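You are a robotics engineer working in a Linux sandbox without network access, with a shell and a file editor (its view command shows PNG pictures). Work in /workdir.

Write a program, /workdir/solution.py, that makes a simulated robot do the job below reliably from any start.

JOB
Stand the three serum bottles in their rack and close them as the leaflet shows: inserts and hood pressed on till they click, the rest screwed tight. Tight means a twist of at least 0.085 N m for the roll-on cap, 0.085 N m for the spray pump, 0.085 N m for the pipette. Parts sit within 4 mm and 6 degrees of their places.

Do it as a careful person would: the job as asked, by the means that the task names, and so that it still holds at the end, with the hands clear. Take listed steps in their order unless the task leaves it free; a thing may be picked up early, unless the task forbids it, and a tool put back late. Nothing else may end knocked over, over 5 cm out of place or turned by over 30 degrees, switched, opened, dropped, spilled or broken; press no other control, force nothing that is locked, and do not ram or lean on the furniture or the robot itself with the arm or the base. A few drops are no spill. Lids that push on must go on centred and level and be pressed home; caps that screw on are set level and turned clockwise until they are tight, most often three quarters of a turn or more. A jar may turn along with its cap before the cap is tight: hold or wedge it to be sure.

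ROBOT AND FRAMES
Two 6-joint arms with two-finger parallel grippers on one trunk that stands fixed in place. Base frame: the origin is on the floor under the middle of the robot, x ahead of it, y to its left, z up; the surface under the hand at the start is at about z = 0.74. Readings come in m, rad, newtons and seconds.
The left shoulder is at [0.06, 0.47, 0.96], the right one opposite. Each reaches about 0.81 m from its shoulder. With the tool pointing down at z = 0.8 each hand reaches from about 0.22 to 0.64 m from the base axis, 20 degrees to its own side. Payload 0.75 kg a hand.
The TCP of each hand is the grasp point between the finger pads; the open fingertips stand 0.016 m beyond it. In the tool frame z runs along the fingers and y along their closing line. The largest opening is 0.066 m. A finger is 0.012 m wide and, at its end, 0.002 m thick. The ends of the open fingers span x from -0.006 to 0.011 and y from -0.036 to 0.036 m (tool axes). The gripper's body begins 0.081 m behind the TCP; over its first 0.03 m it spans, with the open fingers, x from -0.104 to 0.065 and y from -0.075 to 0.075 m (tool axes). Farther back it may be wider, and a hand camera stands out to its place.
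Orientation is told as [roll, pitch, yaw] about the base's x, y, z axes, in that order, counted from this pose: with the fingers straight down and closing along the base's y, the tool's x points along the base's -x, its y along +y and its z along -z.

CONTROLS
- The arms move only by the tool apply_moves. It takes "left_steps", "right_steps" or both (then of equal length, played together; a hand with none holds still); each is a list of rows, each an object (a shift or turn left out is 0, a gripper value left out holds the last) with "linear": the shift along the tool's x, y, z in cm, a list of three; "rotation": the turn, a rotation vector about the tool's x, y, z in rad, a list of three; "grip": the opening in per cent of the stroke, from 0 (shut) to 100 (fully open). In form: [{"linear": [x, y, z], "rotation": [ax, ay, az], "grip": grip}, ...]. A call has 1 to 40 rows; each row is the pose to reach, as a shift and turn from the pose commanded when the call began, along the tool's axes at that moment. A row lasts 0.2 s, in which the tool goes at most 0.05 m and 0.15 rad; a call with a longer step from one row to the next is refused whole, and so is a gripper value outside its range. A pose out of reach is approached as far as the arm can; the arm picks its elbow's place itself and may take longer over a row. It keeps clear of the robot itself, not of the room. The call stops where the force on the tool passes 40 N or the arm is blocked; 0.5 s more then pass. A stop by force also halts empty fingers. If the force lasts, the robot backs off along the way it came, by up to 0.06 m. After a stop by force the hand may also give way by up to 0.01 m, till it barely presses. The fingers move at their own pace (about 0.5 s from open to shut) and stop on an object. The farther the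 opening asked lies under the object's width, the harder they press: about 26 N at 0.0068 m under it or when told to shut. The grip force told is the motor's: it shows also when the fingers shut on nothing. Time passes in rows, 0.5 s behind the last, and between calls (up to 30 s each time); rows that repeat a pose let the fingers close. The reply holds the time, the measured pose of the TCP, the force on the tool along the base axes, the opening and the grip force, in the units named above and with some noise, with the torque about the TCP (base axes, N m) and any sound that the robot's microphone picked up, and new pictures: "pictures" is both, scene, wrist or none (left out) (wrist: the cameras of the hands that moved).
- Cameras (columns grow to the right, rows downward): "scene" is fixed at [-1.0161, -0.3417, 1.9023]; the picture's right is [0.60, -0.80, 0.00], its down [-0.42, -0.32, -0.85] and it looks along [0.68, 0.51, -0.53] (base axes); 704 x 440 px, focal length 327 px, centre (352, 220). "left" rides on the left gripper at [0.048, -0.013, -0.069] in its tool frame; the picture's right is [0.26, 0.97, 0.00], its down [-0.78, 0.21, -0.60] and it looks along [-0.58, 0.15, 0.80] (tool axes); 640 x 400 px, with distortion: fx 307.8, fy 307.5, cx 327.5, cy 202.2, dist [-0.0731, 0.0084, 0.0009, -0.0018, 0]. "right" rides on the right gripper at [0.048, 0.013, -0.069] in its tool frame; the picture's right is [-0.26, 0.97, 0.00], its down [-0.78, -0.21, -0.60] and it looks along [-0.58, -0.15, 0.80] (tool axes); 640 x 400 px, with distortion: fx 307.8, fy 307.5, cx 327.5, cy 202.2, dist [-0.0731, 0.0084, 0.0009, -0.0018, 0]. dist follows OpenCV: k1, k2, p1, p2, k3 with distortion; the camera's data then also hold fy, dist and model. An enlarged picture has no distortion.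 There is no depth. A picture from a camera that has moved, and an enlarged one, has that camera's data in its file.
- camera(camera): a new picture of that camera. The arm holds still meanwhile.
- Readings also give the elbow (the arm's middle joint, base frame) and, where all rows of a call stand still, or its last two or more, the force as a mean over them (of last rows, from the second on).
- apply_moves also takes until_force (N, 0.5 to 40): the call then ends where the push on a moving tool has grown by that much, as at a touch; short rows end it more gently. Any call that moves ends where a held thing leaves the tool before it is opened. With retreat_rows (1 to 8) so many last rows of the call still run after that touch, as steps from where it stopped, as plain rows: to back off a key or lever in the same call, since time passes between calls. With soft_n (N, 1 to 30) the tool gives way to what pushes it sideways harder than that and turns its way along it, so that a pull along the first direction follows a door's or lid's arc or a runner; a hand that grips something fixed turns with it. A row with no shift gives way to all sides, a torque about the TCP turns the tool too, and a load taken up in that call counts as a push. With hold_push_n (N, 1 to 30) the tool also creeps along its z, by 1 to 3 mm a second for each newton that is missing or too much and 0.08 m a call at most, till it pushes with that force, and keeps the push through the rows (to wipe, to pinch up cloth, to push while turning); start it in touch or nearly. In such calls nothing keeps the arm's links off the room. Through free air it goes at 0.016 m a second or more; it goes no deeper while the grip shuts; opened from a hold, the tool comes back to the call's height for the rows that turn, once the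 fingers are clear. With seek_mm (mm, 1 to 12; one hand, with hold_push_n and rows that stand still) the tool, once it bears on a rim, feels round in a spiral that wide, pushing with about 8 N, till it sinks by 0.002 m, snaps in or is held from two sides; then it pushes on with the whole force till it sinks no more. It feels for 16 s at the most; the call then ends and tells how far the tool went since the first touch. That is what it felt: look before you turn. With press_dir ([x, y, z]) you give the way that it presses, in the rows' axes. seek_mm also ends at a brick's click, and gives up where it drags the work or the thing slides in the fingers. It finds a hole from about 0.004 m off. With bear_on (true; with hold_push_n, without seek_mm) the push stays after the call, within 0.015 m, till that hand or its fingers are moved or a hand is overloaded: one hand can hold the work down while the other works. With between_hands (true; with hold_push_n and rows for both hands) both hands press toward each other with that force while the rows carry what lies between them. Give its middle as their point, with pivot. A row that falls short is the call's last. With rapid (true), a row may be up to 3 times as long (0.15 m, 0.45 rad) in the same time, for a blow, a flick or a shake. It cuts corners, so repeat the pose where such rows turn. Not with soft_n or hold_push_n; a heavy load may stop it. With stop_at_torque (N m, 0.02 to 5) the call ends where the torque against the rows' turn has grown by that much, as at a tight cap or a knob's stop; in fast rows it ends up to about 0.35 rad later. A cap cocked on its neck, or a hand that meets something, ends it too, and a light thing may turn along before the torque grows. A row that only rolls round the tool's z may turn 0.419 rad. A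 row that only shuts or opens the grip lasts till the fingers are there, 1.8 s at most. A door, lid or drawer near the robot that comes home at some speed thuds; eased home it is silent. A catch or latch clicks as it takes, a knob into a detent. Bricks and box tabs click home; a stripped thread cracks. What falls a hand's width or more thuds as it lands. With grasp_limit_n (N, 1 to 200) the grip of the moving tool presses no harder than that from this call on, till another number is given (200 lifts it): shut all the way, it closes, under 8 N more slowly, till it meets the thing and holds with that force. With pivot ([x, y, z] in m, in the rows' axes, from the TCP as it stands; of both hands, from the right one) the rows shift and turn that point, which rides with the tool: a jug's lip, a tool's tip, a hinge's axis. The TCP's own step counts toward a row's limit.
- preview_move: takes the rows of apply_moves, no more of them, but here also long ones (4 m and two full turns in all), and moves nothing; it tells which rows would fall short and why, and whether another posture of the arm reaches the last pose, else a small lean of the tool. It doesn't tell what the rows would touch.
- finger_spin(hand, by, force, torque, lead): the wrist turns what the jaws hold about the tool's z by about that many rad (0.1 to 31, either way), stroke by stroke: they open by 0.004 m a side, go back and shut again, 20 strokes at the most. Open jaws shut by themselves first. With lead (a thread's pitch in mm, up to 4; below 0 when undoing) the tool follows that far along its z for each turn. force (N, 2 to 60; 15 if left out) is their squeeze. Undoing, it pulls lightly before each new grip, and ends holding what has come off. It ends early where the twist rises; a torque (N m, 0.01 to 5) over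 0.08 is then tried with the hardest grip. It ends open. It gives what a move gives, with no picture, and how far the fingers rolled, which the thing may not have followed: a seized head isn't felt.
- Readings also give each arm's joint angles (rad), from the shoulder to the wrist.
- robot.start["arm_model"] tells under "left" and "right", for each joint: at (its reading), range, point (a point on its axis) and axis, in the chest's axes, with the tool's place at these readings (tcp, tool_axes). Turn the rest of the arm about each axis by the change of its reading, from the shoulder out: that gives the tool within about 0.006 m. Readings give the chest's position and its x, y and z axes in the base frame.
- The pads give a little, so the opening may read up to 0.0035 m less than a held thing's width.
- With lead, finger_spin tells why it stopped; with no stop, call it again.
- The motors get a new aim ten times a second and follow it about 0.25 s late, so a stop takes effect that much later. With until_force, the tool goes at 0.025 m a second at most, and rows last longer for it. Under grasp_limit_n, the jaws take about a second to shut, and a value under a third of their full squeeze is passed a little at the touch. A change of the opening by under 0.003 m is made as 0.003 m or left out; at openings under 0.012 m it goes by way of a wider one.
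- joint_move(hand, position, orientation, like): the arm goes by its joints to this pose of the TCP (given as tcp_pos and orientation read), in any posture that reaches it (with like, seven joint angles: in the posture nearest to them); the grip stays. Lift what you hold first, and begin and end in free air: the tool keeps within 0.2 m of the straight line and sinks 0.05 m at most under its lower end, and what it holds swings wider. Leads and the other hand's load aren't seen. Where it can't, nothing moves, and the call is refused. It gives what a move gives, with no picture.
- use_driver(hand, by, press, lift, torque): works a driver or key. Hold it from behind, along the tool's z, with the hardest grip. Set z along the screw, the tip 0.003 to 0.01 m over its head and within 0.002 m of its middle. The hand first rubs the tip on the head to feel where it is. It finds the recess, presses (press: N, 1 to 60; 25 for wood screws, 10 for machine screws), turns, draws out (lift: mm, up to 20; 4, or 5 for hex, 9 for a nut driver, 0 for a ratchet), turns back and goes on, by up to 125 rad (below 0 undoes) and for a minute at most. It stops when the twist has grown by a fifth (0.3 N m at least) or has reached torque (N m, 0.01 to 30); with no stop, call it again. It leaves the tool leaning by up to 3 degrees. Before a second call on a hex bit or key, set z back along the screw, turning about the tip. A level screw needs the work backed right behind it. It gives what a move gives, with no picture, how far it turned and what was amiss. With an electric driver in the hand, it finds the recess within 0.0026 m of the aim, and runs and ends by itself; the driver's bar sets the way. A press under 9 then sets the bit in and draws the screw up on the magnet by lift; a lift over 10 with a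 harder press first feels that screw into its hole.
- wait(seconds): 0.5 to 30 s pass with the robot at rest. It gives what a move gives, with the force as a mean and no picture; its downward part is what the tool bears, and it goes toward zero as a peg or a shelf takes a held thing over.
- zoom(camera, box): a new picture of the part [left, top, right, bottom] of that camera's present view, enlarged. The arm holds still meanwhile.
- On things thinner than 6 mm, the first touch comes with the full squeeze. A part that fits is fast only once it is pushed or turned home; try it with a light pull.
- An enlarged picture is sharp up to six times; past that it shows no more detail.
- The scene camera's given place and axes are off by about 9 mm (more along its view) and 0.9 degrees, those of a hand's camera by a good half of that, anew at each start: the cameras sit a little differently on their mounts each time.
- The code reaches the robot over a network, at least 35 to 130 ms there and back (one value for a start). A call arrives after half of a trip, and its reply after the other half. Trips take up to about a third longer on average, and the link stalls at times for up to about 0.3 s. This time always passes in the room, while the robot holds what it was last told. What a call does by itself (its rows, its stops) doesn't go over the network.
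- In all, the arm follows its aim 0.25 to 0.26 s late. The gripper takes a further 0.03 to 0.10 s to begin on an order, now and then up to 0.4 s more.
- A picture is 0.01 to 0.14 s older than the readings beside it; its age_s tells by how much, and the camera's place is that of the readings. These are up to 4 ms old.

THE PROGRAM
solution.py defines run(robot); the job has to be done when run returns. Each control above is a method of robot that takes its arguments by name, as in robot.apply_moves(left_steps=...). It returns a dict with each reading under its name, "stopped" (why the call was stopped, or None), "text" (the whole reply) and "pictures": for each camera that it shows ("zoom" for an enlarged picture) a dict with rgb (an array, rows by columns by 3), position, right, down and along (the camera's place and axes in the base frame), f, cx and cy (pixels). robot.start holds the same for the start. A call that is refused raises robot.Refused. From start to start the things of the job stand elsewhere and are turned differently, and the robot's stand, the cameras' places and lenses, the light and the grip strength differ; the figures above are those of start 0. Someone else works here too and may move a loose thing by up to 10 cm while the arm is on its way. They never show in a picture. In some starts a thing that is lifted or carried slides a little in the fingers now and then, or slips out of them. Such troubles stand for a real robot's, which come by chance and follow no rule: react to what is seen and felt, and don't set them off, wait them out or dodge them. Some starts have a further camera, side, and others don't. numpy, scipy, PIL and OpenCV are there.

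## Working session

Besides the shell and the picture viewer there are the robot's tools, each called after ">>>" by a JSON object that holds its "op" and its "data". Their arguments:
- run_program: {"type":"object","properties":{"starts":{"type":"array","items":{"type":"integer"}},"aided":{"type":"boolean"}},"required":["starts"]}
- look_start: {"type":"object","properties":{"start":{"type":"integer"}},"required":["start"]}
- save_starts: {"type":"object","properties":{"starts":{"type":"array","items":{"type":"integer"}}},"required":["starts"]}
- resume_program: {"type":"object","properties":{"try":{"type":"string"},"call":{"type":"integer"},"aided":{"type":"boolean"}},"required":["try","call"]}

Start 0 reads:
t: 0.0
left_tcp_pos: [0.3517, 0.0165, 0.9947]
left_orientation: [0.015, 0.009, -0.005]
left_ft_force: [0.1, -0.2, -0.6]
left_torque: [-0.02, 0.01, -0.02]
left_grip_width: 0.066
left_gripper_force: 0.0
left_joint angles: [0.998, 0.75, 0.0, 0.635, 0.0, 1.775, 0.993]
left_elbow: [0.194, 0.2609, 1.139]
right_tcp_pos: [0.3926, -0.2867, 1.0645]
right_orientation: [-0.009, 0.012, 0.002]
right_ft_force: [-0.1, 0.1, -0.5]
right_torque: [-0.01, 0.0, 0.04]
right_grip_width: 0.066
right_gripper_force: 0.2
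right_joint angles: [0.504, 0.079, 0.0, 1.459, -0.002, 1.618, 0.503]
right_elbow: [0.1331, -0.4298, 1.254]
chest position: [-0.0, -0.0002, 0.9599]
chest axes: [[1.0, 0.0, 0.0], [0.0, 1.0, 0.0], [0.0, 0.0, 1.0]]
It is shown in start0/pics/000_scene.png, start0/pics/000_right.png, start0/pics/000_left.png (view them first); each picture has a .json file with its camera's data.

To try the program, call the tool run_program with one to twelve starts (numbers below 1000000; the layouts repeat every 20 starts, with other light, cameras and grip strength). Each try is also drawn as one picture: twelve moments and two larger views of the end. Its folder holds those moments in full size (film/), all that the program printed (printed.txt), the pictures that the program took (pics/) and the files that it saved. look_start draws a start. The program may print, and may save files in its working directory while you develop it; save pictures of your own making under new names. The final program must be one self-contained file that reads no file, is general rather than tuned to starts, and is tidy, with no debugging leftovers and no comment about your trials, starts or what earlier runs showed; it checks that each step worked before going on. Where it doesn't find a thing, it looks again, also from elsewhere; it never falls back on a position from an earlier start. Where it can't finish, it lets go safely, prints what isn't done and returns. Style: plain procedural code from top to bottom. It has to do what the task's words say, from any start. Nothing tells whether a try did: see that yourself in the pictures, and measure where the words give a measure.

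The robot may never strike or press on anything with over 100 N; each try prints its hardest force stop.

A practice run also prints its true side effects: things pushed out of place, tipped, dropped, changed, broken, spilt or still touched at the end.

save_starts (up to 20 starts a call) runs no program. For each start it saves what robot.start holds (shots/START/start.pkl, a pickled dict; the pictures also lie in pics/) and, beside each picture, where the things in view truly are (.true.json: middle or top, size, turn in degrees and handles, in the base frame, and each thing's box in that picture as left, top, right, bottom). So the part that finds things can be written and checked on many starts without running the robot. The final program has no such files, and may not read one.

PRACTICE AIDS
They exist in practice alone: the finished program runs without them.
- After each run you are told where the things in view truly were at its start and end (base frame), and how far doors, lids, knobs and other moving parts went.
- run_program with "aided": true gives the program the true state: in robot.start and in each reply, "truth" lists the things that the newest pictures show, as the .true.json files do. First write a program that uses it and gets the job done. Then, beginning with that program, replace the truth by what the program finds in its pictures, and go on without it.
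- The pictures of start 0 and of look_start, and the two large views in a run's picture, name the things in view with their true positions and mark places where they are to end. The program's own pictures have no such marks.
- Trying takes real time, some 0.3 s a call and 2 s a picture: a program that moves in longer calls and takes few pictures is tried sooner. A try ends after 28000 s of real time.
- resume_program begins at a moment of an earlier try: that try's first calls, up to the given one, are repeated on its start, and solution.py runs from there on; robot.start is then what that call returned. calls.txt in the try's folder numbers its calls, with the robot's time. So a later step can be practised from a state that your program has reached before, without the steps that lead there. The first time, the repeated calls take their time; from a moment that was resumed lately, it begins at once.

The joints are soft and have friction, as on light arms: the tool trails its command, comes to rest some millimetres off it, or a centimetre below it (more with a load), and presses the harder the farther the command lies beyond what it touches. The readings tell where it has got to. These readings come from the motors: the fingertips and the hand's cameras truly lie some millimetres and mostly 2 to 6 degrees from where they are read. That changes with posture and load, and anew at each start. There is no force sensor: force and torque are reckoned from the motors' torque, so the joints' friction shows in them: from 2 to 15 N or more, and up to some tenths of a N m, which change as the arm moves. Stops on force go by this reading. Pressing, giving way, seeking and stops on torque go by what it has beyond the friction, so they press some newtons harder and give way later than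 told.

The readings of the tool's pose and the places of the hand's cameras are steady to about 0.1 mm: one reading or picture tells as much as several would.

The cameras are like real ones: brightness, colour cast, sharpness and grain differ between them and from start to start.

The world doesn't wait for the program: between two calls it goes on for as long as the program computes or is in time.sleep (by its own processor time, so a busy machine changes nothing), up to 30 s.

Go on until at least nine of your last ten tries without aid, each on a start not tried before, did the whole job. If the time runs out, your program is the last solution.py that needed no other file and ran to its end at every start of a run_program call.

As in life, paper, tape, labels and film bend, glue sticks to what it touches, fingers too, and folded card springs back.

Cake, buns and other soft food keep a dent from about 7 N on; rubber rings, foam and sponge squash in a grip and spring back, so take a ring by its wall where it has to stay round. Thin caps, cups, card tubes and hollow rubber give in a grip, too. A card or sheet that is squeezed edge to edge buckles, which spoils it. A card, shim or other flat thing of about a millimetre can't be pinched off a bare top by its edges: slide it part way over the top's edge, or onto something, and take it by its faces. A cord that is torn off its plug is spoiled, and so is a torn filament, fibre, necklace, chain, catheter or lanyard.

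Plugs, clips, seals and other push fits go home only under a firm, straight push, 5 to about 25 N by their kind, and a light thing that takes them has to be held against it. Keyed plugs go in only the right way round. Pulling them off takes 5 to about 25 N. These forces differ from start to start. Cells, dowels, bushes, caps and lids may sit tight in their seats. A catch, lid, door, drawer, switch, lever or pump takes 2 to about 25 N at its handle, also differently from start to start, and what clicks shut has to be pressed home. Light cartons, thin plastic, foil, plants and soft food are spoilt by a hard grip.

```bash
cd /workdir; ls -laR . | head -50; cat start0/pics/*.json; nproc; free -g; python3 -c "import cv2, scipy, numpy; print(cv2.__version__, scipy.__version__, numpy.__version__)"; pip list 2>/dev/null
```

```text
.:
total 16
drwxr-xr-x  4 agent agent 4096 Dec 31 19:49 .
drwxr-xr-x 22 root  root  4096 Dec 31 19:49 ..
drwxr-xr-x  2 agent agent 4096 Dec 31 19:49 pics
drwxr-xr-x  3 agent agent 4096 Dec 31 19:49 start0

./pics:
total 8
drwxr-xr-x 2 agent agent 4096 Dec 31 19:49 .
drwxr-xr-x 4 agent agent 4096 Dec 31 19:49 ..

./start0:
total 12
drwxr-xr-x 3 agent agent 4096 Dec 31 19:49 .
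drwxr-xr-x 4 agent agent 4096 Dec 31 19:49 ..
drwxr-xr-x 2 agent agent 4096 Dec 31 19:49 pics

./start0/pics:
total 1164
drwxr-xr-x 2 agent agent   4096 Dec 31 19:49 .
drwxr-xr-x 3 agent agent   4096 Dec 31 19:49 ..
-rw-r--r-- 1 agent agent    275 Jan  1  1970 000_left.json
-rw-r--r-- 1 agent agent 337462 Jan  1  1970 000_left.png
-rw-r--r-- 1 agent agent    279 Jan  1  1970 000_right.json
-rw-r--r-- 1 agent agent 400694 Jan  1  1970 000_right.png
-rw-r--r-- 1 agent agent    200 Jan  1  1970 000_scene.json
-rw-r--r-- 1 agent agent 428249 Jan  1  1970 000_scene.png
{"position": [0.3054, 0.0018, 1.0646], "right": [-0.2523, 0.9675, 0.0174], "down": [0.7826, 0.1934, 0.5917], "along": [0.5691, 0.1629, -0.806], "f": 307.8, "cx": 327.5, "cy": 202.2, "fy": 307.5, "dist": [-0.0731, 0.0084, 0.0009, -0.0018, 0], "model": "radial", "age_s": 0.02}{"position": [0.3461, -0.2742, 1.1343], "right": [0.2525, 0.9675, -0.0118], "down": [0.784, -0.1975, 0.5886], "along": [0.5671, -0.1579, -0.8083], "f": 307.8, "cx": 327.5, "cy": 202.2, "fy": 307.5, "dist": [-0.0731, 0.0084, 0.0009, -0.0018, 0], "model": "radial", "age_s": 0.045}{"position": [-1.0161, -0.3417, 1.9023], "right": [0.6023, -0.7983, 0.0], "down": [-0.4219, -0.3183, -0.8489], "along": [0.6777, 0.5113, -0.5285], "f": 327.3, "cx": 352.0, "cy": 220.0, "age_s": 0.028}2
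               total        used        free      shared  buff/cache   available
Mem:               3           0           3           0           0           3
Swap:              0           0           0
4.12.0 1.16.1 2.3.5
```

View /workdir/start0/pics/000_scene.png

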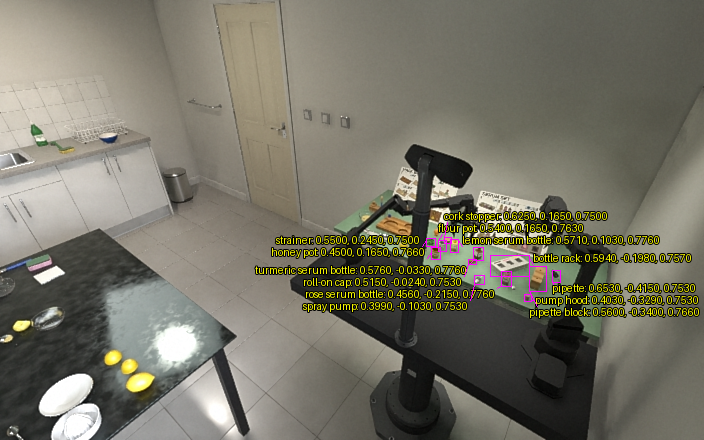

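View /workdir/start0/pics/000_right.png

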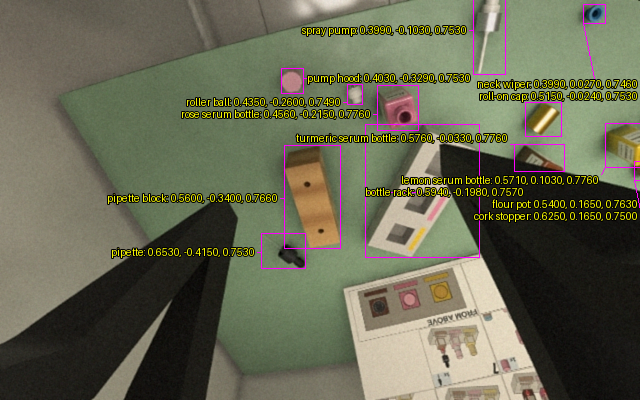

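View /workdir/start0/pics/000_left.png

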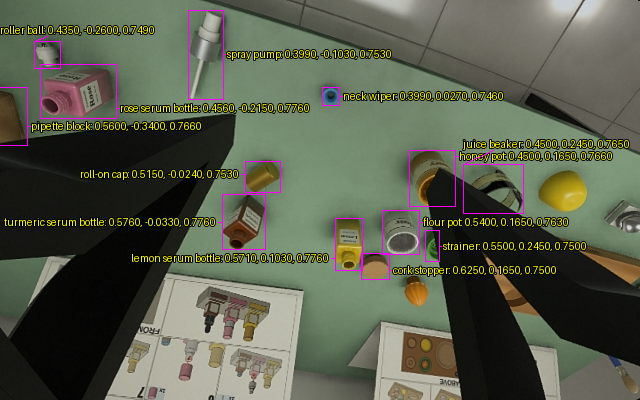

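>>> {"op": "save_starts", "data": {"starts": [0,1,2,3,4,5,6,7,8,9,10,11,12,13,14,15,16,17,18,19]}}

```text
shots/0: start.pkl, pics/000_scene.true.json, pics/000_right.true.json, pics/000_left.true.json
shots/1: start.pkl, pics/000_scene.true.json, pics/000_right.true.json, pics/000_left.true.json, pics/000_side.true.json
shots/2: start.pkl, pics/000_scene.true.json, pics/000_right.true.json, pics/000_left.true.json, pics/000_side.true.json
shots/3: start.pkl, pics/000_scene.true.json, pics/000_right.true.json, pics/000_left.true.json
shots/4: start.pkl, pics/000_scene.true.json, pics/000_right.true.json, pics/000_left.true.json, pics/000_side.true.json
shots/5: start.pkl, pics/000_scene.true.json, pics/000_right.true.json, pics/000_left.true.json
shots/6: start.pkl, pics/000_scene.true.json, pics/000_right.true.json, pics/000_left.true.json
shots/7: start.pkl, pics/000_scene.true.json, pics/000_right.true.json, pics/000_left.true.json
shots/8: start.pkl, pics/000_scene.true.json, pics/000_right.true.json, pics/000_left.true.json, pics/000_side.true.json
shots/9: start.pkl, pics/000_scene.true.json, pics/000_right.true.json, pics/000_left.true.json, pics/000_side.true.json
shots/10: start.pkl, pics/000_scene.true.json, pics/000_right.true.json, pics/000_left.true.json, pics/000_side.true.json
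shots/11: start.pkl, pics/000_scene.true.json, pics/000_right.true.json, pics/000_left.true.json, pics/000_side.true.json
shots/12: start.pkl, pics/000_scene.true.json, pics/000_right.true.json, pics/000_left.true.json
shots/13: start.pkl, pics/000_scene.true.json, pics/000_right.true.json, pics/000_left.true.json
shots/14: start.pkl, pics/000_scene.true.json, pics/000_right.true.json, pics/000_left.true.json, pics/000_side.true.json
shots/15: start.pkl, pics/000_scene.true.json, pics/000_right.true.json, pics/000_left.true.json, pics/000_side.true.json
shots/16: start.pkl, pics/000_scene.true.json, pics/000_right.true.json, pics/000_left.true.json
shots/17: start.pkl, pics/000_scene.true.json, pics/000_right.true.json, pics/000_left.true.json, pics/000_side.true.json
shots/18: start.pkl, pics/000_scene.true.json, pics/000_right.true.json, pics/000_left.true.json, pics/000_side.true.json
shots/19: start.pkl, pics/000_scene.true.json, pics/000_right.true.json, pics/000_left.true.json
```

```bash
cd /workdir; ls -R . | head -60
```

```text
.:
pics
shots
start0

./pics:

./shots:
0
1
10
11
12
13
14
15
16
17
18
19
2
3
4
5
6
7
8
9

./shots/0:
pics
start.pkl

./shots/0/pics:
000_left.json
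000_left.png
000_left.true.json
000_right.json
000_right.png
000_right.true.json
000_scene.json
000_scene.png
000_scene.true.json

./shots/1:
pics
start.pkl

./shots/1/pics:
000_left.json
000_left.png
000_left.true.json
000_right.json
000_right.png
000_right.true.json
000_scene.json
000_scene.png
000_scene.true.json
000_side.json
000_side.png
```

```bash
cd /workdir; cat shots/0/pics/000_scene.true.json; echo; cat shots/0/pics/000_right.true.json; echo; python3 -c "
import pickle
s=pickle.load(open('shots/1/start.pkl','rb'))
for k,v in s.items():
    if k=='pictures':
        for c,p in v.items(): print(c,{a:(b if a!='rgb' else b.shape) for a,b in p.items()})
    else: print(k,repr(v))
"
```

```text
{"time_s": 0.0, "things": [{"name": "bottle rack", "centre": [0.594, -0.198, 0.757], "size": [0.19, 0.076, 0.034], "yaw": 148.0, "tilt": 0, "foot_top_z": [0.74, 0.774], "box": [490, 255, 529, 276]}, {"name": "lemon serum bottle", "centre": [0.571, 0.103, 0.776], "size": [0.032, 0.032, 0.072], "yaw": -77.0, "tilt": 0, "foot_top_z": [0.74, 0.812], "box": [450, 239, 458, 252]}, {"name": "rose serum bottle", "centre": [0.456, -0.215, 0.776], "size": [0.032, 0.032, 0.072], "yaw": 6.0, "tilt": 0, "foot_top_z": [0.74, 0.812], "box": [501, 271, 511, 286]}, {"name": "turmeric serum bottle", "centre": [0.576, -0.033, 0.776], "size": [0.032, 0.032, 0.072], "yaw": 145.0, "tilt": 0, "foot_top_z": [0.74, 0.812], "box": [473, 247, 483, 260]}, {"name": "roller ball", "centre": [0.435, -0.26, 0.749], "size": [0.017, 0.017, 0.023], "yaw": 10.0, "tilt": 90, "foot_top_z": [0.74, 0.757]}, {"name": "roll-on cap", "centre": [0.515, -0.024, 0.753], "size": [0.025, 0.025, 0.034], "yaw": 141.0, "tilt": 90, "foot_top_z": [0.74, 0.765], "box": [468, 259, 476, 264]}, {"name": "spray pump", "centre": [0.399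, -0.103, 0.753], "size": [0.025, 0.025, 0.086], "yaw": 169.0, "tilt": 90, "foot_top_z": [0.74, 0.765], "box": [474, 275, 484, 284]}, {"name": "pump hood", "centre": [0.403, -0.329, 0.753], "size": [0.023, 0.023, 0.026], "yaw": -41.0, "tilt": 0, "foot_top_z": [0.74, 0.767], "box": [524, 294, 531, 301]}, {"name": "neck wiper", "centre": [0.399, 0.027, 0.746], "size": [0.018, 0.018, 0.013], "yaw": -159.0, "tilt": 0, "foot_top_z": [0.74, 0.753]}, {"name": "pipette", "centre": [0.653, -0.415, 0.753], "size": [0.025, 0.025, 0.094], "yaw": 30.0, "tilt": 90, "foot_top_z": [0.74, 0.765], "box": [552, 270, 560, 282]}, {"name": "honey pot", "centre": [0.45, 0.165, 0.766], "size": [0.044, 0.044, 0.052], "yaw": -90.0, "tilt": 0, "foot_top_z": [0.74, 0.792], "box": [431, 247, 440, 259]}, {"name": "flour pot", "centre": [0.54, 0.165, 0.763], "size": [0.04, 0.04, 0.046], "yaw": -90.0, "tilt": 0, "foot_top_z": [0.74, 0.786], "box": [438, 240, 446, 251]}, {"name": "juice beaker", "centre": [0.45, 0.245, 0.765], "size": [0.054, 0.054, 0.05], "yaw": -90.0, "tilt": 0, "foot_top_z": [0.74, 0.79]}, {"name": "pipette block", "centre": [0.56, -0.34, 0.766], "size": [0.044, 0.13, 0.052], "yaw": -90.0, "tilt": 0, "foot_top_z": [0.74, 0.792], "box": [529, 266, 546, 291]}, {"name": "strainer", "centre": [0.55, 0.245, 0.75], "size": [0.058, 0.058, 0.02], "yaw": -90.0, "tilt": 0, "foot_top_z": [0.74, 0.76], "box": [426, 238, 435, 246]}, {"name": "cork stopper", "centre": [0.625, 0.165, 0.75], "size": [0.04, 0.04, 0.021], "yaw": -90.0, "tilt": 0, "foot_top_z": [0.74, 0.761], "box": [444, 237, 451, 243]}]}
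{"time_s": 0.0, "things": [{"name": "bottle rack", "centre": [0.594, -0.198, 0.757], "size": [0.19, 0.076, 0.034], "yaw": 148.0, "tilt": 0, "foot_top_z": [0.74, 0.774], "box": [365, 124, 479, 257]}, {"name": "lemon serum bottle", "centre": [0.571, 0.103, 0.776], "size": [0.032, 0.032, 0.072], "yaw": -77.0, "tilt": 0, "foot_top_z": [0.74, 0.812], "box": [605, 123, 661, 167]}, {"name": "rose serum bottle", "centre": [0.456, -0.215, 0.776], "size": [0.032, 0.032, 0.072], "yaw": 6.0, "tilt": 0, "foot_top_z": [0.74, 0.812], "box": [377, 85, 418, 130]}, {"name": "turmeric serum bottle", "centre": [0.576, -0.033, 0.776], "size": [0.032, 0.032, 0.072], "yaw": 145.0, "tilt": 0, "foot_top_z": [0.74, 0.812], "box": [514, 144, 564, 171]}, {"name": "roller ball", "centre": [0.435, -0.26, 0.749], "size": [0.017, 0.017, 0.023], "yaw": 10.0, "tilt": 90, "foot_top_z": [0.74, 0.757], "box": [347, 84, 362, 104]}, {"name": "roll-on cap", "centre": [0.515, -0.024, 0.753], "size": [0.025, 0.025, 0.034], "yaw": 141.0, "tilt": 90, "foot_top_z": [0.74, 0.765], "box": [525, 102, 561, 136]}, {"name": "spray pump", "centre": [0.399, -0.103, 0.753], "size": [0.025, 0.025, 0.086], "yaw": 169.0, "tilt": 90, "foot_top_z": [0.74, 0.765], "box": [473, -12, 505, 74]}, {"name": "pump hood", "centre": [0.403, -0.329, 0.753], "size": [0.023, 0.023, 0.026], "yaw": -41.0, "tilt": 0, "foot_top_z": [0.74, 0.767], "box": [281, 68, 303, 93]}, {"name": "neck wiper", "centre": [0.399, 0.027, 0.746], "size": [0.018, 0.018, 0.013], "yaw": -159.0, "tilt": 0, "foot_top_z": [0.74, 0.753], "box": [583, 4, 605, 23]}, {"name": "pipette", "centre": [0.653, -0.415, 0.753], "size": [0.025, 0.025, 0.094], "yaw": 30.0, "tilt": 90, "foot_top_z": [0.74, 0.765], "box": [261, 233, 305, 268]}, {"name": "honey pot", "centre": [0.45, 0.165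, 0.766], "size": [0.044, 0.044, 0.052], "yaw": -90.0, "tilt": 0, "foot_top_z": [0.74, 0.792]}, {"name": "flour pot", "centre": [0.54, 0.165, 0.763], "size": [0.04, 0.04, 0.046], "yaw": -90.0, "tilt": 0, "foot_top_z": [0.74, 0.786], "box": [648, 99, 660, 124]}, {"name": "juice beaker", "centre": [0.45, 0.245, 0.765], "size": [0.054, 0.054, 0.05], "yaw": -90.0, "tilt": 0, "foot_top_z": [0.74, 0.79]}, {"name": "pipette block", "centre": [0.56, -0.34, 0.766], "size": [0.044, 0.13, 0.052], "yaw": -90.0, "tilt": 0, "foot_top_z": [0.74, 0.792], "box": [284, 145, 340, 248]}, {"name": "strainer", "centre": [0.55, 0.245, 0.75], "size": [0.058, 0.058, 0.02], "yaw": -90.0, "tilt": 0, "foot_top_z": [0.74, 0.76]}, {"name": "cork stopper", "centre": [0.625, 0.165, 0.75], "size": [0.04, 0.04, 0.021], "yaw": -90.0, "tilt": 0, "foot_top_z": [0.74, 0.761], "box": [634, 161, 661, 180]}]}
stopped None
text 't: 0.0\nleft_tcp_pos: [0.3491, 0.0459, 1.0209]\nleft_orientation: [0.014, 0.011, -0.005]\nleft_ft_force: [-0.6, 0.6, -0.6]\nleft_torque: [0.01, 0.0, 0.02]\nleft_grip_width: 0.0659\nleft_gripper_force: 0.1\nleft_joint angles: [0.972, 0.611, 0.0, 0.796, 0.002, 1.754, 0.967]\nleft_elbow: [0.1852, 0.2869, 1.1709]\nright_tcp_pos: [0.3816, -0.3497, 1.0008]\nright_orientation: [-0.004, 0.011, 0.001]\nright_ft_force: [0.0, 0.7, 0.1]\nright_torque: [0.0, 0.02, -0.01]\nright_grip_width: 0.0659\nright_gripper_force: 0.0\nright_joint angles: [0.358, -0.026, 0.0, 1.801, 0.0, 1.377, 0.354]\nright_elbow: [0.109, -0.452, 1.2609]\nchest position: [-0.0002, 0.0001, 0.9599]\nchest axes: [[1.0, 0.0, 0.0], [0.0, 1.0, 0.0], [0.0, 0.0, 1.0]]\nhead pan, tilt: [-0.323, 0.911]'
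t 0.0
left_tcp_pos [0.3491, 0.0459, 1.0209]
left_orientation [0.014, 0.011, -0.005]
left_ft_force [-0.6, 0.6, -0.6]
left_torque [0.01, 0.0, 0.02]
left_grip_width 0.0659
left_gripper_force 0.1
left_joint angles [0.972, 0.611, 0.0, 0.796, 0.002, 1.754, 0.967]
left_elbow [0.1852, 0.2869, 1.1709]
right_tcp_pos [0.3816, -0.3497, 1.0008]
right_orientation [-0.004, 0.011, 0.001]
right_ft_force [0.0, 0.7, 0.1]
right_torque [0.0, 0.02, -0.01]
right_grip_width 0.0659
right_gripper_force 0.0
right_joint angles [0.358, -0.026, 0.0, 1.801, 0.0, 1.377, 0.354]
right_elbow [0.109, -0.452, 1.2609]
chest position [-0.0002, 0.0001, 0.9599]
chest axes [[1.0, 0.0, 0.0], [0.0, 1.0, 0.0], [0.0, 0.0, 1.0]]
head pan, tilt [-0.323, 0.911]
scene {'position': array([-0.1285, -0.0262,  1.4891]), 'right': array([-0.3172, -0.9484,  0.    ]), 'down': array([-0.749 ,  0.2505, -0.6133]), 'along': array([ 0.5817, -0.1945, -0.7898]), 'f': 271.9, 'cx': 352.0, 'cy': 220.0, 'age_s': 0.081, 'rgb': (440, 704, 3)}
right {'position': array([ 0.334 , -0.336 ,  1.0704]), 'right': array([ 0.2532,  0.9674, -0.0046]), 'down': array([ 0.7826, -0.202 ,  0.5888]), 'along': array([ 0.5687, -0.1528, -0.8083]), 'f': 307.8, 'cx': 327.5, 'cy': 202.2, 'fy': 307.5, 'dist': array([-0.0731,  0.0084,  0.0009, -0.0018,  0.    ]), 'model': 'radial', 'age_s': 0.091, 'rgb': (400, 640, 3)}
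left {'position': array([0.3012, 0.0336, 1.0908]), 'right': array([-0.2515,  0.9677,  0.0181]), 'down': array([0.7831, 0.1925, 0.5914]), 'along': array([ 0.5688,  0.1628, -0.8062]), 'f': 307.8, 'cx': 327.5, 'cy': 202.2, 'fy': 307.5, 'dist': array([-0.0731,  0.0084,  0.0009, -0.0018,  0.    ]), 'model': 'radial', 'age_s': 0.077, 'rgb': (400, 640, 3)}
side {'position': array([-0.8891, -0.5057,  1.9043]), 'right': array([ 0.7015, -0.7127,  0.    ]), 'down': array([-0.3807, -0.3747, -0.8454]), 'along': array([ 0.6025,  0.593 , -0.5341]), 'f': 269.3, 'cx': 264.9, 'cy': 193.9, 'fy': 269.8, 'dist': array([ 0.0222, -0.0018,  0.0005,  0.0012,  0.    ]), 'model': 'radial', 'age_s': 0.078, 'rgb': (392, 528, 3)}
arm_model {'left': {'at': [0.97197, 0.61139, 0.00017, 0.795, 0.00105, 1.75353, 0.96621], 'range': [[-3.05433, 3.05433], [-1.81514, 1.22173], [0.0, 0.0], [0.03491, 3.10669], [-3.05433, 3.05433], [-1.8326, 2.19911], [-3.05433, 3.05433]], 'point': [[0.06, 0.47, -0.0481], [0.06, 0.47, 0.0], [0.06, 0.47, 0.0], [0.1846, 0.2875, 0.2115], [0.2958, 0.1245, 0.2442], [0.3514, 0.043, 0.2605], [0.3502, 0.0446, 0.1558]], 'axis': [[0.0, 0.0, -1.0], [0.826, 0.5637, 0.0], [0.0, 0.0, 0.0], [0.826, 0.5637, 0.0], [-0.5561, 0.8149, -0.1636], [0.8261, 0.5635, -0.0011], [0.0114, -0.0147, 0.9998]], 'slides': [False, False, False, False, False, False, False], 'tcp': [0.3492, 0.0459, 0.0608], 'tool_axes': [[-0.9999, 0.005, 0.0106], [0.0052, 0.9999, 0.0146], [-0.0106, 0.0147, -0.9998]]}, 'right': {'at': [0.35797, -0.02531, 0.0, 1.80118, 0.00087, 1.37741, 0.35465], 'range': [[-3.05433, 3.05433], [-1.81514, 1.22173], [0.0, 0.0], [0.03491, 3.10669], [-3.05433, 3.05433], [-1.8326, 2.19911], [-3.05433, 3.05433]], 'point': [[0.06, -0.47, -0.048], [0.06, -0.47, 0.0], [0.06, -0.47, 0.0], [0.1086, -0.4518, 0.3014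], [0.292, -0.3832, 0.2607], [0.3837, -0.3489, 0.2403], [0.3826, -0.3493, 0.1356]], 'axis': [[0.0, 0.0, 1.0], [-0.3503, 0.9366, 0.0], [0.0, 0.0, 0.0], [-0.3503, 0.9366, 0.0], [0.917, 0.343, -0.2036], [-0.3502, 0.9367, 0.0008], [-0.0111, -0.0033, -0.9999]], 'slides': [False, False, False, False, False, False, False], 'tcp': [0.3816, -0.3496, 0.0406], 'tool_axes': [[-0.9999, -0.0023, 0.0103], [-0.0024, 1.0, -0.0033], [-0.0103, -0.0033, -0.9999]]}}
```

```bash
cd /workdir; cat > lay.py <<'E'
import json,glob
for s in range(20):
    th={}
    for f in glob.glob(f'shots/{s}/pics/*.true.json'):
        for t in json.load(open(f))['things']: th[t['name']]=t
    print('== start',s)
    for n,t in sorted(th.items()):
        print(f"  {n:24s}",t['centre'],t['size'],t['yaw'],t['tilt'],t['foot_top_z'])
E
python3 lay.py | head -150
```

```text
== start 0
  bottle rack              [0.594, -0.198, 0.757] [0.19, 0.076, 0.034] 148.0 0 [0.74, 0.774]
  cork stopper             [0.625, 0.165, 0.75] [0.04, 0.04, 0.021] -90.0 0 [0.74, 0.761]
  flour pot                [0.54, 0.165, 0.763] [0.04, 0.04, 0.046] -90.0 0 [0.74, 0.786]
  honey pot                [0.45, 0.165, 0.766] [0.044, 0.044, 0.052] -90.0 0 [0.74, 0.792]
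  juice beaker             [0.45, 0.245, 0.765] [0.054, 0.054, 0.05] -90.0 0 [0.74, 0.79]
  lemon serum bottle       [0.571, 0.103, 0.776] [0.032, 0.032, 0.072] -77.0 0 [0.74, 0.812]
  neck wiper               [0.399, 0.027, 0.746] [0.018, 0.018, 0.013] -159.0 0 [0.74, 0.753]
  pipette                  [0.653, -0.415, 0.753] [0.025, 0.025, 0.094] 30.0 90 [0.74, 0.765]
  pipette block            [0.56, -0.34, 0.766] [0.044, 0.13, 0.052] -90.0 0 [0.74, 0.792]
  pump hood                [0.403, -0.329, 0.753] [0.023, 0.023, 0.026] -41.0 0 [0.74, 0.767]
  roll-on cap              [0.515, -0.024, 0.753] [0.025, 0.025, 0.034] 141.0 90 [0.74, 0.765]
  roller ball              [0.435, -0.26, 0.749] [0.017, 0.017, 0.023] 10.0 90 [0.74, 0.757]
  rose serum bottle        [0.456, -0.215, 0.776] [0.032, 0.032, 0.072] 6.0 0 [0.74, 0.812]
  spray pump               [0.399, -0.103, 0.753] [0.025, 0.025, 0.086] 169.0 90 [0.74, 0.765]
  strainer                 [0.55, 0.245, 0.75] [0.058, 0.058, 0.02] -90.0 0 [0.74, 0.76]
  turmeric serum bottle    [0.576, -0.033, 0.776] [0.032, 0.032, 0.072] 145.0 0 [0.74, 0.812]
== start 1
  bottle rack              [0.52, -0.011, 0.757] [0.19, 0.076, 0.034] 73.0 0 [0.74, 0.774]
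  cork stopper             [0.525, 0.165, 0.75] [0.04, 0.04, 0.021] -90.0 0 [0.74, 0.761]
  flour pot                [0.44, 0.165, 0.763] [0.04, 0.04, 0.046] -90.0 0 [0.74, 0.786]
  honey pot                [0.35, 0.165, 0.766] [0.044, 0.044, 0.052] -90.0 0 [0.74, 0.792]
  juice beaker             [0.35, 0.245, 0.765] [0.054, 0.054, 0.05] -90.0 0 [0.74, 0.79]
  lemon serum bottle       [0.588, -0.155, 0.776] [0.032, 0.032, 0.072] -24.0 0 [0.74, 0.812]
  pipette                  [0.372, -0.43, 0.753] [0.025, 0.025, 0.094] 55.0 90 [0.74, 0.765]
  pipette block            [0.46, -0.34, 0.766] [0.044, 0.13, 0.052] -90.0 0 [0.74, 0.792]
  pump hood                [0.425, -0.038, 0.753] [0.023, 0.023, 0.026] 159.0 0 [0.74, 0.767]
  reamer cone              [0.55, 0.245, 0.764] [0.036, 0.036, 0.049] -90.0 0 [0.74, 0.789]
  roll-on cap              [0.282, -0.232, 0.753] [0.025, 0.025, 0.034] -54.0 90 [0.74, 0.765]
  roller ball              [0.342, -0.102, 0.749] [0.017, 0.017, 0.023] 142.0 90 [0.74, 0.757]
  rose serum bottle        [0.407, -0.106, 0.776] [0.032, 0.032, 0.072] 147.0 0 [0.74, 0.812]
  spray pump               [0.389, -0.242, 0.753] [0.025, 0.025, 0.086] 140.0 90 [0.74, 0.765]
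  strainer                 [0.45, 0.245, 0.75] [0.058, 0.058, 0.02] -90.0 0 [0.74, 0.76]
  turmeric serum bottle    [0.587, -0.282, 0.776] [0.032, 0.032, 0.072] 100.0 0 [0.74, 0.812]
== start 2
  bottle rack              [0.451, -0.126, 0.757] [0.19, 0.076, 0.034] 95.0 0 [0.74, 0.774]
  cork stopper             [0.525, 0.165, 0.75] [0.04, 0.04, 0.021] -90.0 0 [0.74, 0.761]
  flour pot                [0.44, 0.165, 0.763] [0.04, 0.04, 0.046] -90.0 0 [0.74, 0.786]
  honey pot                [0.35, 0.165, 0.766] [0.044, 0.044, 0.052] -90.0 0 [0.74, 0.792]
  juice beaker             [0.35, 0.245, 0.765] [0.054, 0.054, 0.05] -90.0 0 [0.74, 0.79]
  lemon serum bottle       [0.534, -0.083, 0.776] [0.032, 0.032, 0.072] 173.0 0 [0.74, 0.812]
  neck wiper               [0.347, -0.268, 0.746] [0.018, 0.018, 0.013] -7.0 0 [0.74, 0.753]
  pipette                  [0.396, 0.016, 0.753] [0.025, 0.025, 0.094] 176.0 90 [0.74, 0.765]
  pipette block            [0.46, -0.34, 0.766] [0.044, 0.13, 0.052] -90.0 0 [0.74, 0.792]
  pump hood                [0.406, -0.412, 0.753] [0.023, 0.023, 0.026] -9.0 0 [0.74, 0.767]
  roll-on cap              [0.583, -0.188, 0.753] [0.025, 0.025, 0.034] 36.0 90 [0.74, 0.765]
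  roller ball              [0.579, -0.027, 0.749] [0.017, 0.017, 0.023] 48.0 90 [0.74, 0.757]
  rose serum bottle        [0.487, 0.018, 0.776] [0.032, 0.032, 0.072] 109.0 0 [0.74, 0.812]
  spray pump               [0.31, -0.057, 0.753] [0.025, 0.025, 0.086] 128.0 90 [0.74, 0.765]
  strainer                 [0.45, 0.245, 0.75] [0.058, 0.058, 0.02] -90.0 0 [0.74, 0.76]
  turmeric serum bottle    [0.312, -0.164, 0.776] [0.032, 0.032, 0.072] 172.0 0 [0.74, 0.812]
== start 3
  bottle rack              [0.478, -0.208, 0.757] [0.19, 0.076, 0.034] 93.0 0 [0.74, 0.774]
  cork stopper             [0.525, 0.165, 0.75] [0.04, 0.04, 0.021] -90.0 0 [0.74, 0.761]
  flour pot                [0.44, 0.165, 0.763] [0.04, 0.04, 0.046] -90.0 0 [0.74, 0.786]
  honey pot                [0.35, 0.165, 0.766] [0.044, 0.044, 0.052] -90.0 0 [0.74, 0.792]
  juice beaker             [0.35, 0.245, 0.765] [0.054, 0.054, 0.05] -90.0 0 [0.74, 0.79]
  lemon serum bottle       [0.358, -0.113, 0.776] [0.032, 0.032, 0.072] -57.0 0 [0.74, 0.812]
  neck wiper               [0.398, 0.108, 0.746] [0.018, 0.018, 0.013] 178.0 0 [0.74, 0.753]
  pipette                  [0.494, -0.012, 0.753] [0.025, 0.025, 0.094] -115.0 90 [0.74, 0.765]
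  pipette block            [0.46, -0.34, 0.766] [0.044, 0.13, 0.052] -90.0 0 [0.74, 0.792]
  pump hood                [0.416, -0.043, 0.753] [0.023, 0.023, 0.026] 93.0 0 [0.74, 0.767]
  roll-on cap              [0.574, -0.216, 0.753] [0.025, 0.025, 0.034] 67.0 90 [0.74, 0.765]
  roller ball              [0.572, -0.126, 0.749] [0.017, 0.017, 0.023] -150.0 90 [0.74, 0.757]
  rose serum bottle        [0.343, -0.046, 0.776] [0.032, 0.032, 0.072] 147.0 0 [0.74, 0.812]
  spray pump               [0.378, -0.24, 0.753] [0.025, 0.025, 0.086] -82.0 90 [0.74, 0.765]
  strainer                 [0.45, 0.245, 0.75] [0.058, 0.058, 0.02] -90.0 0 [0.74, 0.76]
  turmeric serum bottle    [0.489, 0.075, 0.776] [0.032, 0.032, 0.072] -34.0 0 [0.74, 0.812]
== start 4
  bottle rack              [0.438, -0.201, 0.757] [0.19, 0.076, 0.034] 103.0 0 [0.74, 0.774]
  cork stopper             [0.525, 0.165, 0.75] [0.04, 0.04, 0.021] -90.0 0 [0.74, 0.761]
  flour pot                [0.44, 0.165, 0.763] [0.04, 0.04, 0.046] -90.0 0 [0.74, 0.786]
  honey pot                [0.35, 0.165, 0.766] [0.044, 0.044, 0.052] -90.0 0 [0.74, 0.792]
  juice beaker             [0.35, 0.245, 0.765] [0.054, 0.054, 0.05] -90.0 0 [0.74, 0.79]
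  lemon serum bottle       [0.401, 0.107, 0.776] [0.032, 0.032, 0.072] -173.0 0 [0.74, 0.812]
  neck wiper               [0.312, -0.182, 0.746] [0.018, 0.018, 0.013] 7.0 0 [0.74, 0.753]
  pipette                  [0.523, -0.444, 0.753] [0.025, 0.025, 0.094] 87.0 90 [0.74, 0.765]
  pipette block            [0.46, -0.34, 0.766] [0.044, 0.13, 0.052] -90.0 0 [0.74, 0.792]
  pump hood                [0.577, 0.002, 0.753] [0.023, 0.023, 0.026] -47.0 0 [0.74, 0.767]
  roll-on cap              [0.487, -0.062, 0.753] [0.025, 0.025, 0.034] 114.0 90 [0.74, 0.765]
  roller ball              [0.276, -0.02, 0.749] [0.017, 0.017, 0.023] 99.0 90 [0.74, 0.757]
  rose serum bottle        [0.582, -0.175, 0.776] [0.032, 0.032, 0.072] -65.0 0 [0.74, 0.812]
  spray pump               [0.571, -0.267, 0.753] [0.025, 0.025, 0.086] -55.0 90 [0.74, 0.765]
  strainer                 [0.45, 0.245, 0.75] [0.058, 0.058, 0.02] -90.0 0 [0.74, 0.76]
  turmeric serum bottle    [0.321, -0.072, 0.776] [0.032, 0.032, 0.072] -49.0 0 [0.74, 0.812]
== start 5
  bottle rack              [0.483, -0.101, 0.757] [0.19, 0.076, 0.034] -104.0 0 [0.74, 0.774]
  cork stopper             [0.525, 0.165, 0.75] [0.04, 0.04, 0.021] -90.0 0 [0.74, 0.761]
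  flour pot                [0.44, 0.165, 0.763] [0.04, 0.04, 0.046] -90.0 0 [0.74, 0.786]
  honey pot                [0.35, 0.165, 0.766] [0.044, 0.044, 0.052] -90.0 0 [0.74, 0.792]
  juice beaker             [0.35, 0.245, 0.765] [0.054, 0.054, 0.05] -90.0 0 [0.74, 0.79]
  lemon serum bottle       [0.308, -0.215, 0.776] [0.032, 0.032, 0.072] -90.0 0 [0.74, 0.812]
  neck wiper               [0.383, -0.211, 0.746] [0.018, 0.018, 0.013] -8.0 0 [0.74, 0.753]
  pipette                  [0.37, -0.273, 0.753] [0.025, 0.025, 0.094] -13.0 90 [0.74, 0.765]
  pipette block            [0.46, -0.34, 0.766] [0.044, 0.13, 0.052] -90.0 0 [0.74, 0.792]
  pump hood                [0.327, 0.059, 0.753] [0.023, 0.023, 0.026] -77.0 0 [0.74, 0.767]
  roll-on cap              [0.394, -0.422, 0.753] [0.025, 0.025, 0.034] 158.0 90 [0.74, 0.765]
  roller ball              [0.368, -0.004, 0.749] [0.017, 0.017, 0.023] 139.0 90 [0.74, 0.757]
  rose serum bottle        [0.583, 0.021, 0.776] [0.032, 0.032, 0.072] -120.0 0 [0.74, 0.812]
  spray pump               [0.341, -0.118, 0.753] [0.025, 0.025, 0.086] -133.0 90 [0.74, 0.765]
  strainer                 [0.45, 0.245, 0.75] [0.058, 0.058, 0.02] -90.0 0 [0.74, 0.76]
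  turmeric serum bottle    [0.473, -0.263, 0.776] [0.032, 0.032, 0.072] 2.0 0 [0.74, 0.812]
== start 6
  bottle rack              [0.467, -0.068, 0.757] [0.19, 0.076, 0.034] 93.0 0 [0.74, 0.774]
  cork stopper             [0.525, 0.165, 0.75] [0.04, 0.04, 0.021] -90.0 0 [0.74, 0.761]
  cut lemon                [0.325, 0.35, 0.757] [0.054, 0.054, 0.034] -90.0 0 [0.74, 0.774]
  flour pot                [0.44, 0.165, 0.763] [0.04, 0.04, 0.046] -90.0 0 [0.74, 0.786]
  honey pot                [0.35, 0.165, 0.766] [0.044, 0.044, 0.052] -90.0 0 [0.74, 0.792]
  juice beaker             [0.35, 0.245, 0.765] [0.054, 0.054, 0.05] -90.0 0 [0.74, 0.79]
  lemon serum bottle       [0.555, 0.049, 0.776] [0.032, 0.032, 0.072] -28.0 0 [0.74, 0.812]
  pipette                  [0.434, -0.474, 0.753] [0.025, 0.025, 0.094] -74.0 90 [0.74, 0.765]
  pipette block            [0.46, -0.34, 0.766] [0.044, 0.13, 0.052] -90.0 0 [0.74, 0.792]
  pump hood                [0.345, -0.298, 0.753] [0.023, 0.023, 0.026] -67.0 0 [0.74, 0.767]
  roll-on cap              [0.463, -0.238, 0.753] [0.025, 0.025, 0.034] -102.0 90 [0.74, 0.765]
  rose serum bottle        [0.335, -0.076, 0.776] [0.032, 0.032, 0.072] -62.0 0 [0.74, 0.812]
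  serum leaflet            [0.701, -0.233, 0.873] [0.42, 0.193, 0.265] -99.0 0 [0.74, 1.005]
  spray pump               [0.326, -0.197, 0.753] [0.025, 0.025, 0.086] -19.0 90 [0.74, 0.765]
  strainer                 [0.45, 0.245, 0.75] [0.058, 0.058, 0.02] -90.0 0 [0.74, 0.76]
  turmeric serum bottle    [0.385, 0.072, 0.776] [0.032, 0.032, 0.072] 176.0 0 [0.74, 0.812]
== start 7
  bottle rack              [0.57, -0.235, 0.757] [0.19, 0.076, 0.034] -87.0 0 [0.74, 0.774]
  cut lemon                [0.425, 0.3, 0.757] [0.054, 0.054, 0.034] -90.0 0 [0.74, 0.774]
  flour pot                [0.54, 0.115, 0.763] [0.04, 0.04, 0.046] -90.0 0 [0.74, 0.786]
  honey pot                [0.45, 0.115, 0.766] [0.044, 0.044, 0.052] -90.0 0 [0.74, 0.792]
  juice beaker             [0.45, 0.195, 0.765] [0.054, 0.054, 0.05] -90.0 0 [0.74, 0.79]
  lemon serum bottle       [0.44, -0.201, 0.776] [0.032, 0.032, 0.072] -62.0 0 [0.74, 0.812]
  neck wiper               [0.501, -0.136, 0.746] [0.018, 0.018, 0.013] 101.0 0 [0.74, 0.753]
  pipette                  [0.675, -0.305, 0.753] [0.025, 0.025, 0.094] 28.0 90 [0.74, 0.765]
  pipette block            [0.56, -0.39, 0.766] [0.044, 0.13, 0.052] -90.0 0 [0.74, 0.792]
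  pump hood                [0.671, -0.231, 0.753] [0.023, 0.023, 0.026] 151.0 0 [0.74, 0.767]
  roll-on cap              [0.417, -0.457, 0.753] [0.025, 0.025, 0.034] 102.0 90 [0.74, 0.765]
  roller ball              [0.496, -0.264, 0.749] [0.017, 0.017, 0.023] 144.0 90 [0.74, 0.757]
  rose serum bottle        [0.531, 0.057, 0.776] [0.032, 0.032, 0.072] 154.0 0 [0.74, 0.812]
  spray pump               [0.428, -0.103, 0.753] [0.025, 0.025, 0.086] -65.0 90 [0.74, 0.765]
  strainer                 [0.55, 0.195, 0.75] [0.058, 0.058, 0.02] -90.0 0 [0.74, 0.76]
  turmeric serum bottle    [0.592, -0.005, 0.776] [0.032, 0.032, 0.072] -41.0 0 [0.74, 0.812]
== start 8
  bottle rack              [0.479, -0.215, 0.757] [0.19, 0.076, 0.034] 39.0 0 [0.74, 0.774]
  cut lemon                [0.325, 0.35, 0.757] [0.054, 0.054, 0.034] -90.0 0 [0.74, 0.774]
  juice beaker             [0.35, 0.245, 0.765] [0.054, 0.054, 0.05] -90.0 0 [0.74, 0.79]
  lemon serum bottle       [0.324, -0.143, 0.776] [0.032, 0.032, 0.072] 97.0 0 [0.74, 0.812]
  mask board               [0.475, 0.45, 0.76] [0.284, 0.156, 0.04] -90.0 0 [0.74, 0.78]
  paste bowl               [0.445, 0.69, 0.764] [0.114, 0.112, 0.048] -90.0 0 [0.74, 0.788]
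  pipette                  [0.424, -0.062, 0.753] [0.025, 0.025, 0.094] -141.0 90 [0.74, 0.765]
  pipette block            [0.46, -0.34, 0.766] [0.044, 0.13, 0.052] -90.0 0 [0.74, 0.792]
  pump hood                [0.507, -0.047, 0.753] [0.023, 0.023, 0.026] -94.0 0 [0.74, 0.767]
  roll-on cap              [0.42, 0.064, 0.753] [0.025, 0.025, 0.034] 132.0 90 [0.74, 0.765]
  roller ball              [0.348, -0.354, 0.749] [0.017, 0.017, 0.023] 16.0 90 [0.74, 0.757]
  rose serum bottle        [0.524, 0.051, 0.776] [0.032, 0.032, 0.072] 164.0 0 [0.74, 0.812]
  round brush              [0.575, 0.663, 0.81] [0.016, 0.016, 0.131] -90.0 0 [0.745, 0.876]Traceback (most recent call last):
  File "/workdir/lay.py", line 8, in <module>
    print(f"  {n:24s}",t['centre'],t['size'],t['yaw'],t['tilt'],t['foot_top_z'])
    ~~~~~^^^^^^^^^^^^^^^^^^^^^^^^^^^^^^^^^^^^^^^^^^^^^^^^^^^^^^^^^^^^^^^^^^^^^^^
BrokenPipeError: [Errno 32] Broken pipe
```

```bash
cd /workdir; cat > mont.py <<'E'
import sys,cv2,numpy as np
def mont(files,out,cols=2,scale=1.0):
    ims=[cv2.imread(f) for f in files]
    ims=[cv2.resize(i,None,fx=scale,fy=scale,interpolation=cv2.INTER_CUBIC if scale>1 else cv2.INTER_AREA) for i in ims]
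    h=max(i.shape[0] for i in ims);w=max(i.shape[1] for i in ims)
    rows=(len(ims)+cols-1)//cols
    M=np.zeros((rows*h,cols*w,3),np.uint8)
    for k,(i,f) in enumerate(zip(ims,files)):
        r,c=divmod(k,cols); M[r*h:r*h+i.shape[0],c*w:c*w+i.shape[1]]=i
        cv2.putText(M,f[-28:],(c*w+3,r*h+12),0,0.4,(0,255,255),1)
    cv2.imwrite(out,M)
if __name__=='__main__':
    mont(sys.argv[4:],sys.argv[1],int(sys.argv[2]),float(sys.argv[3]))
E
python3 mont.py /tmp/m.png 3 1 shots/{1,2,3,4}/pics/000_{scene,left,right}.png
```

```text
(no output)
```

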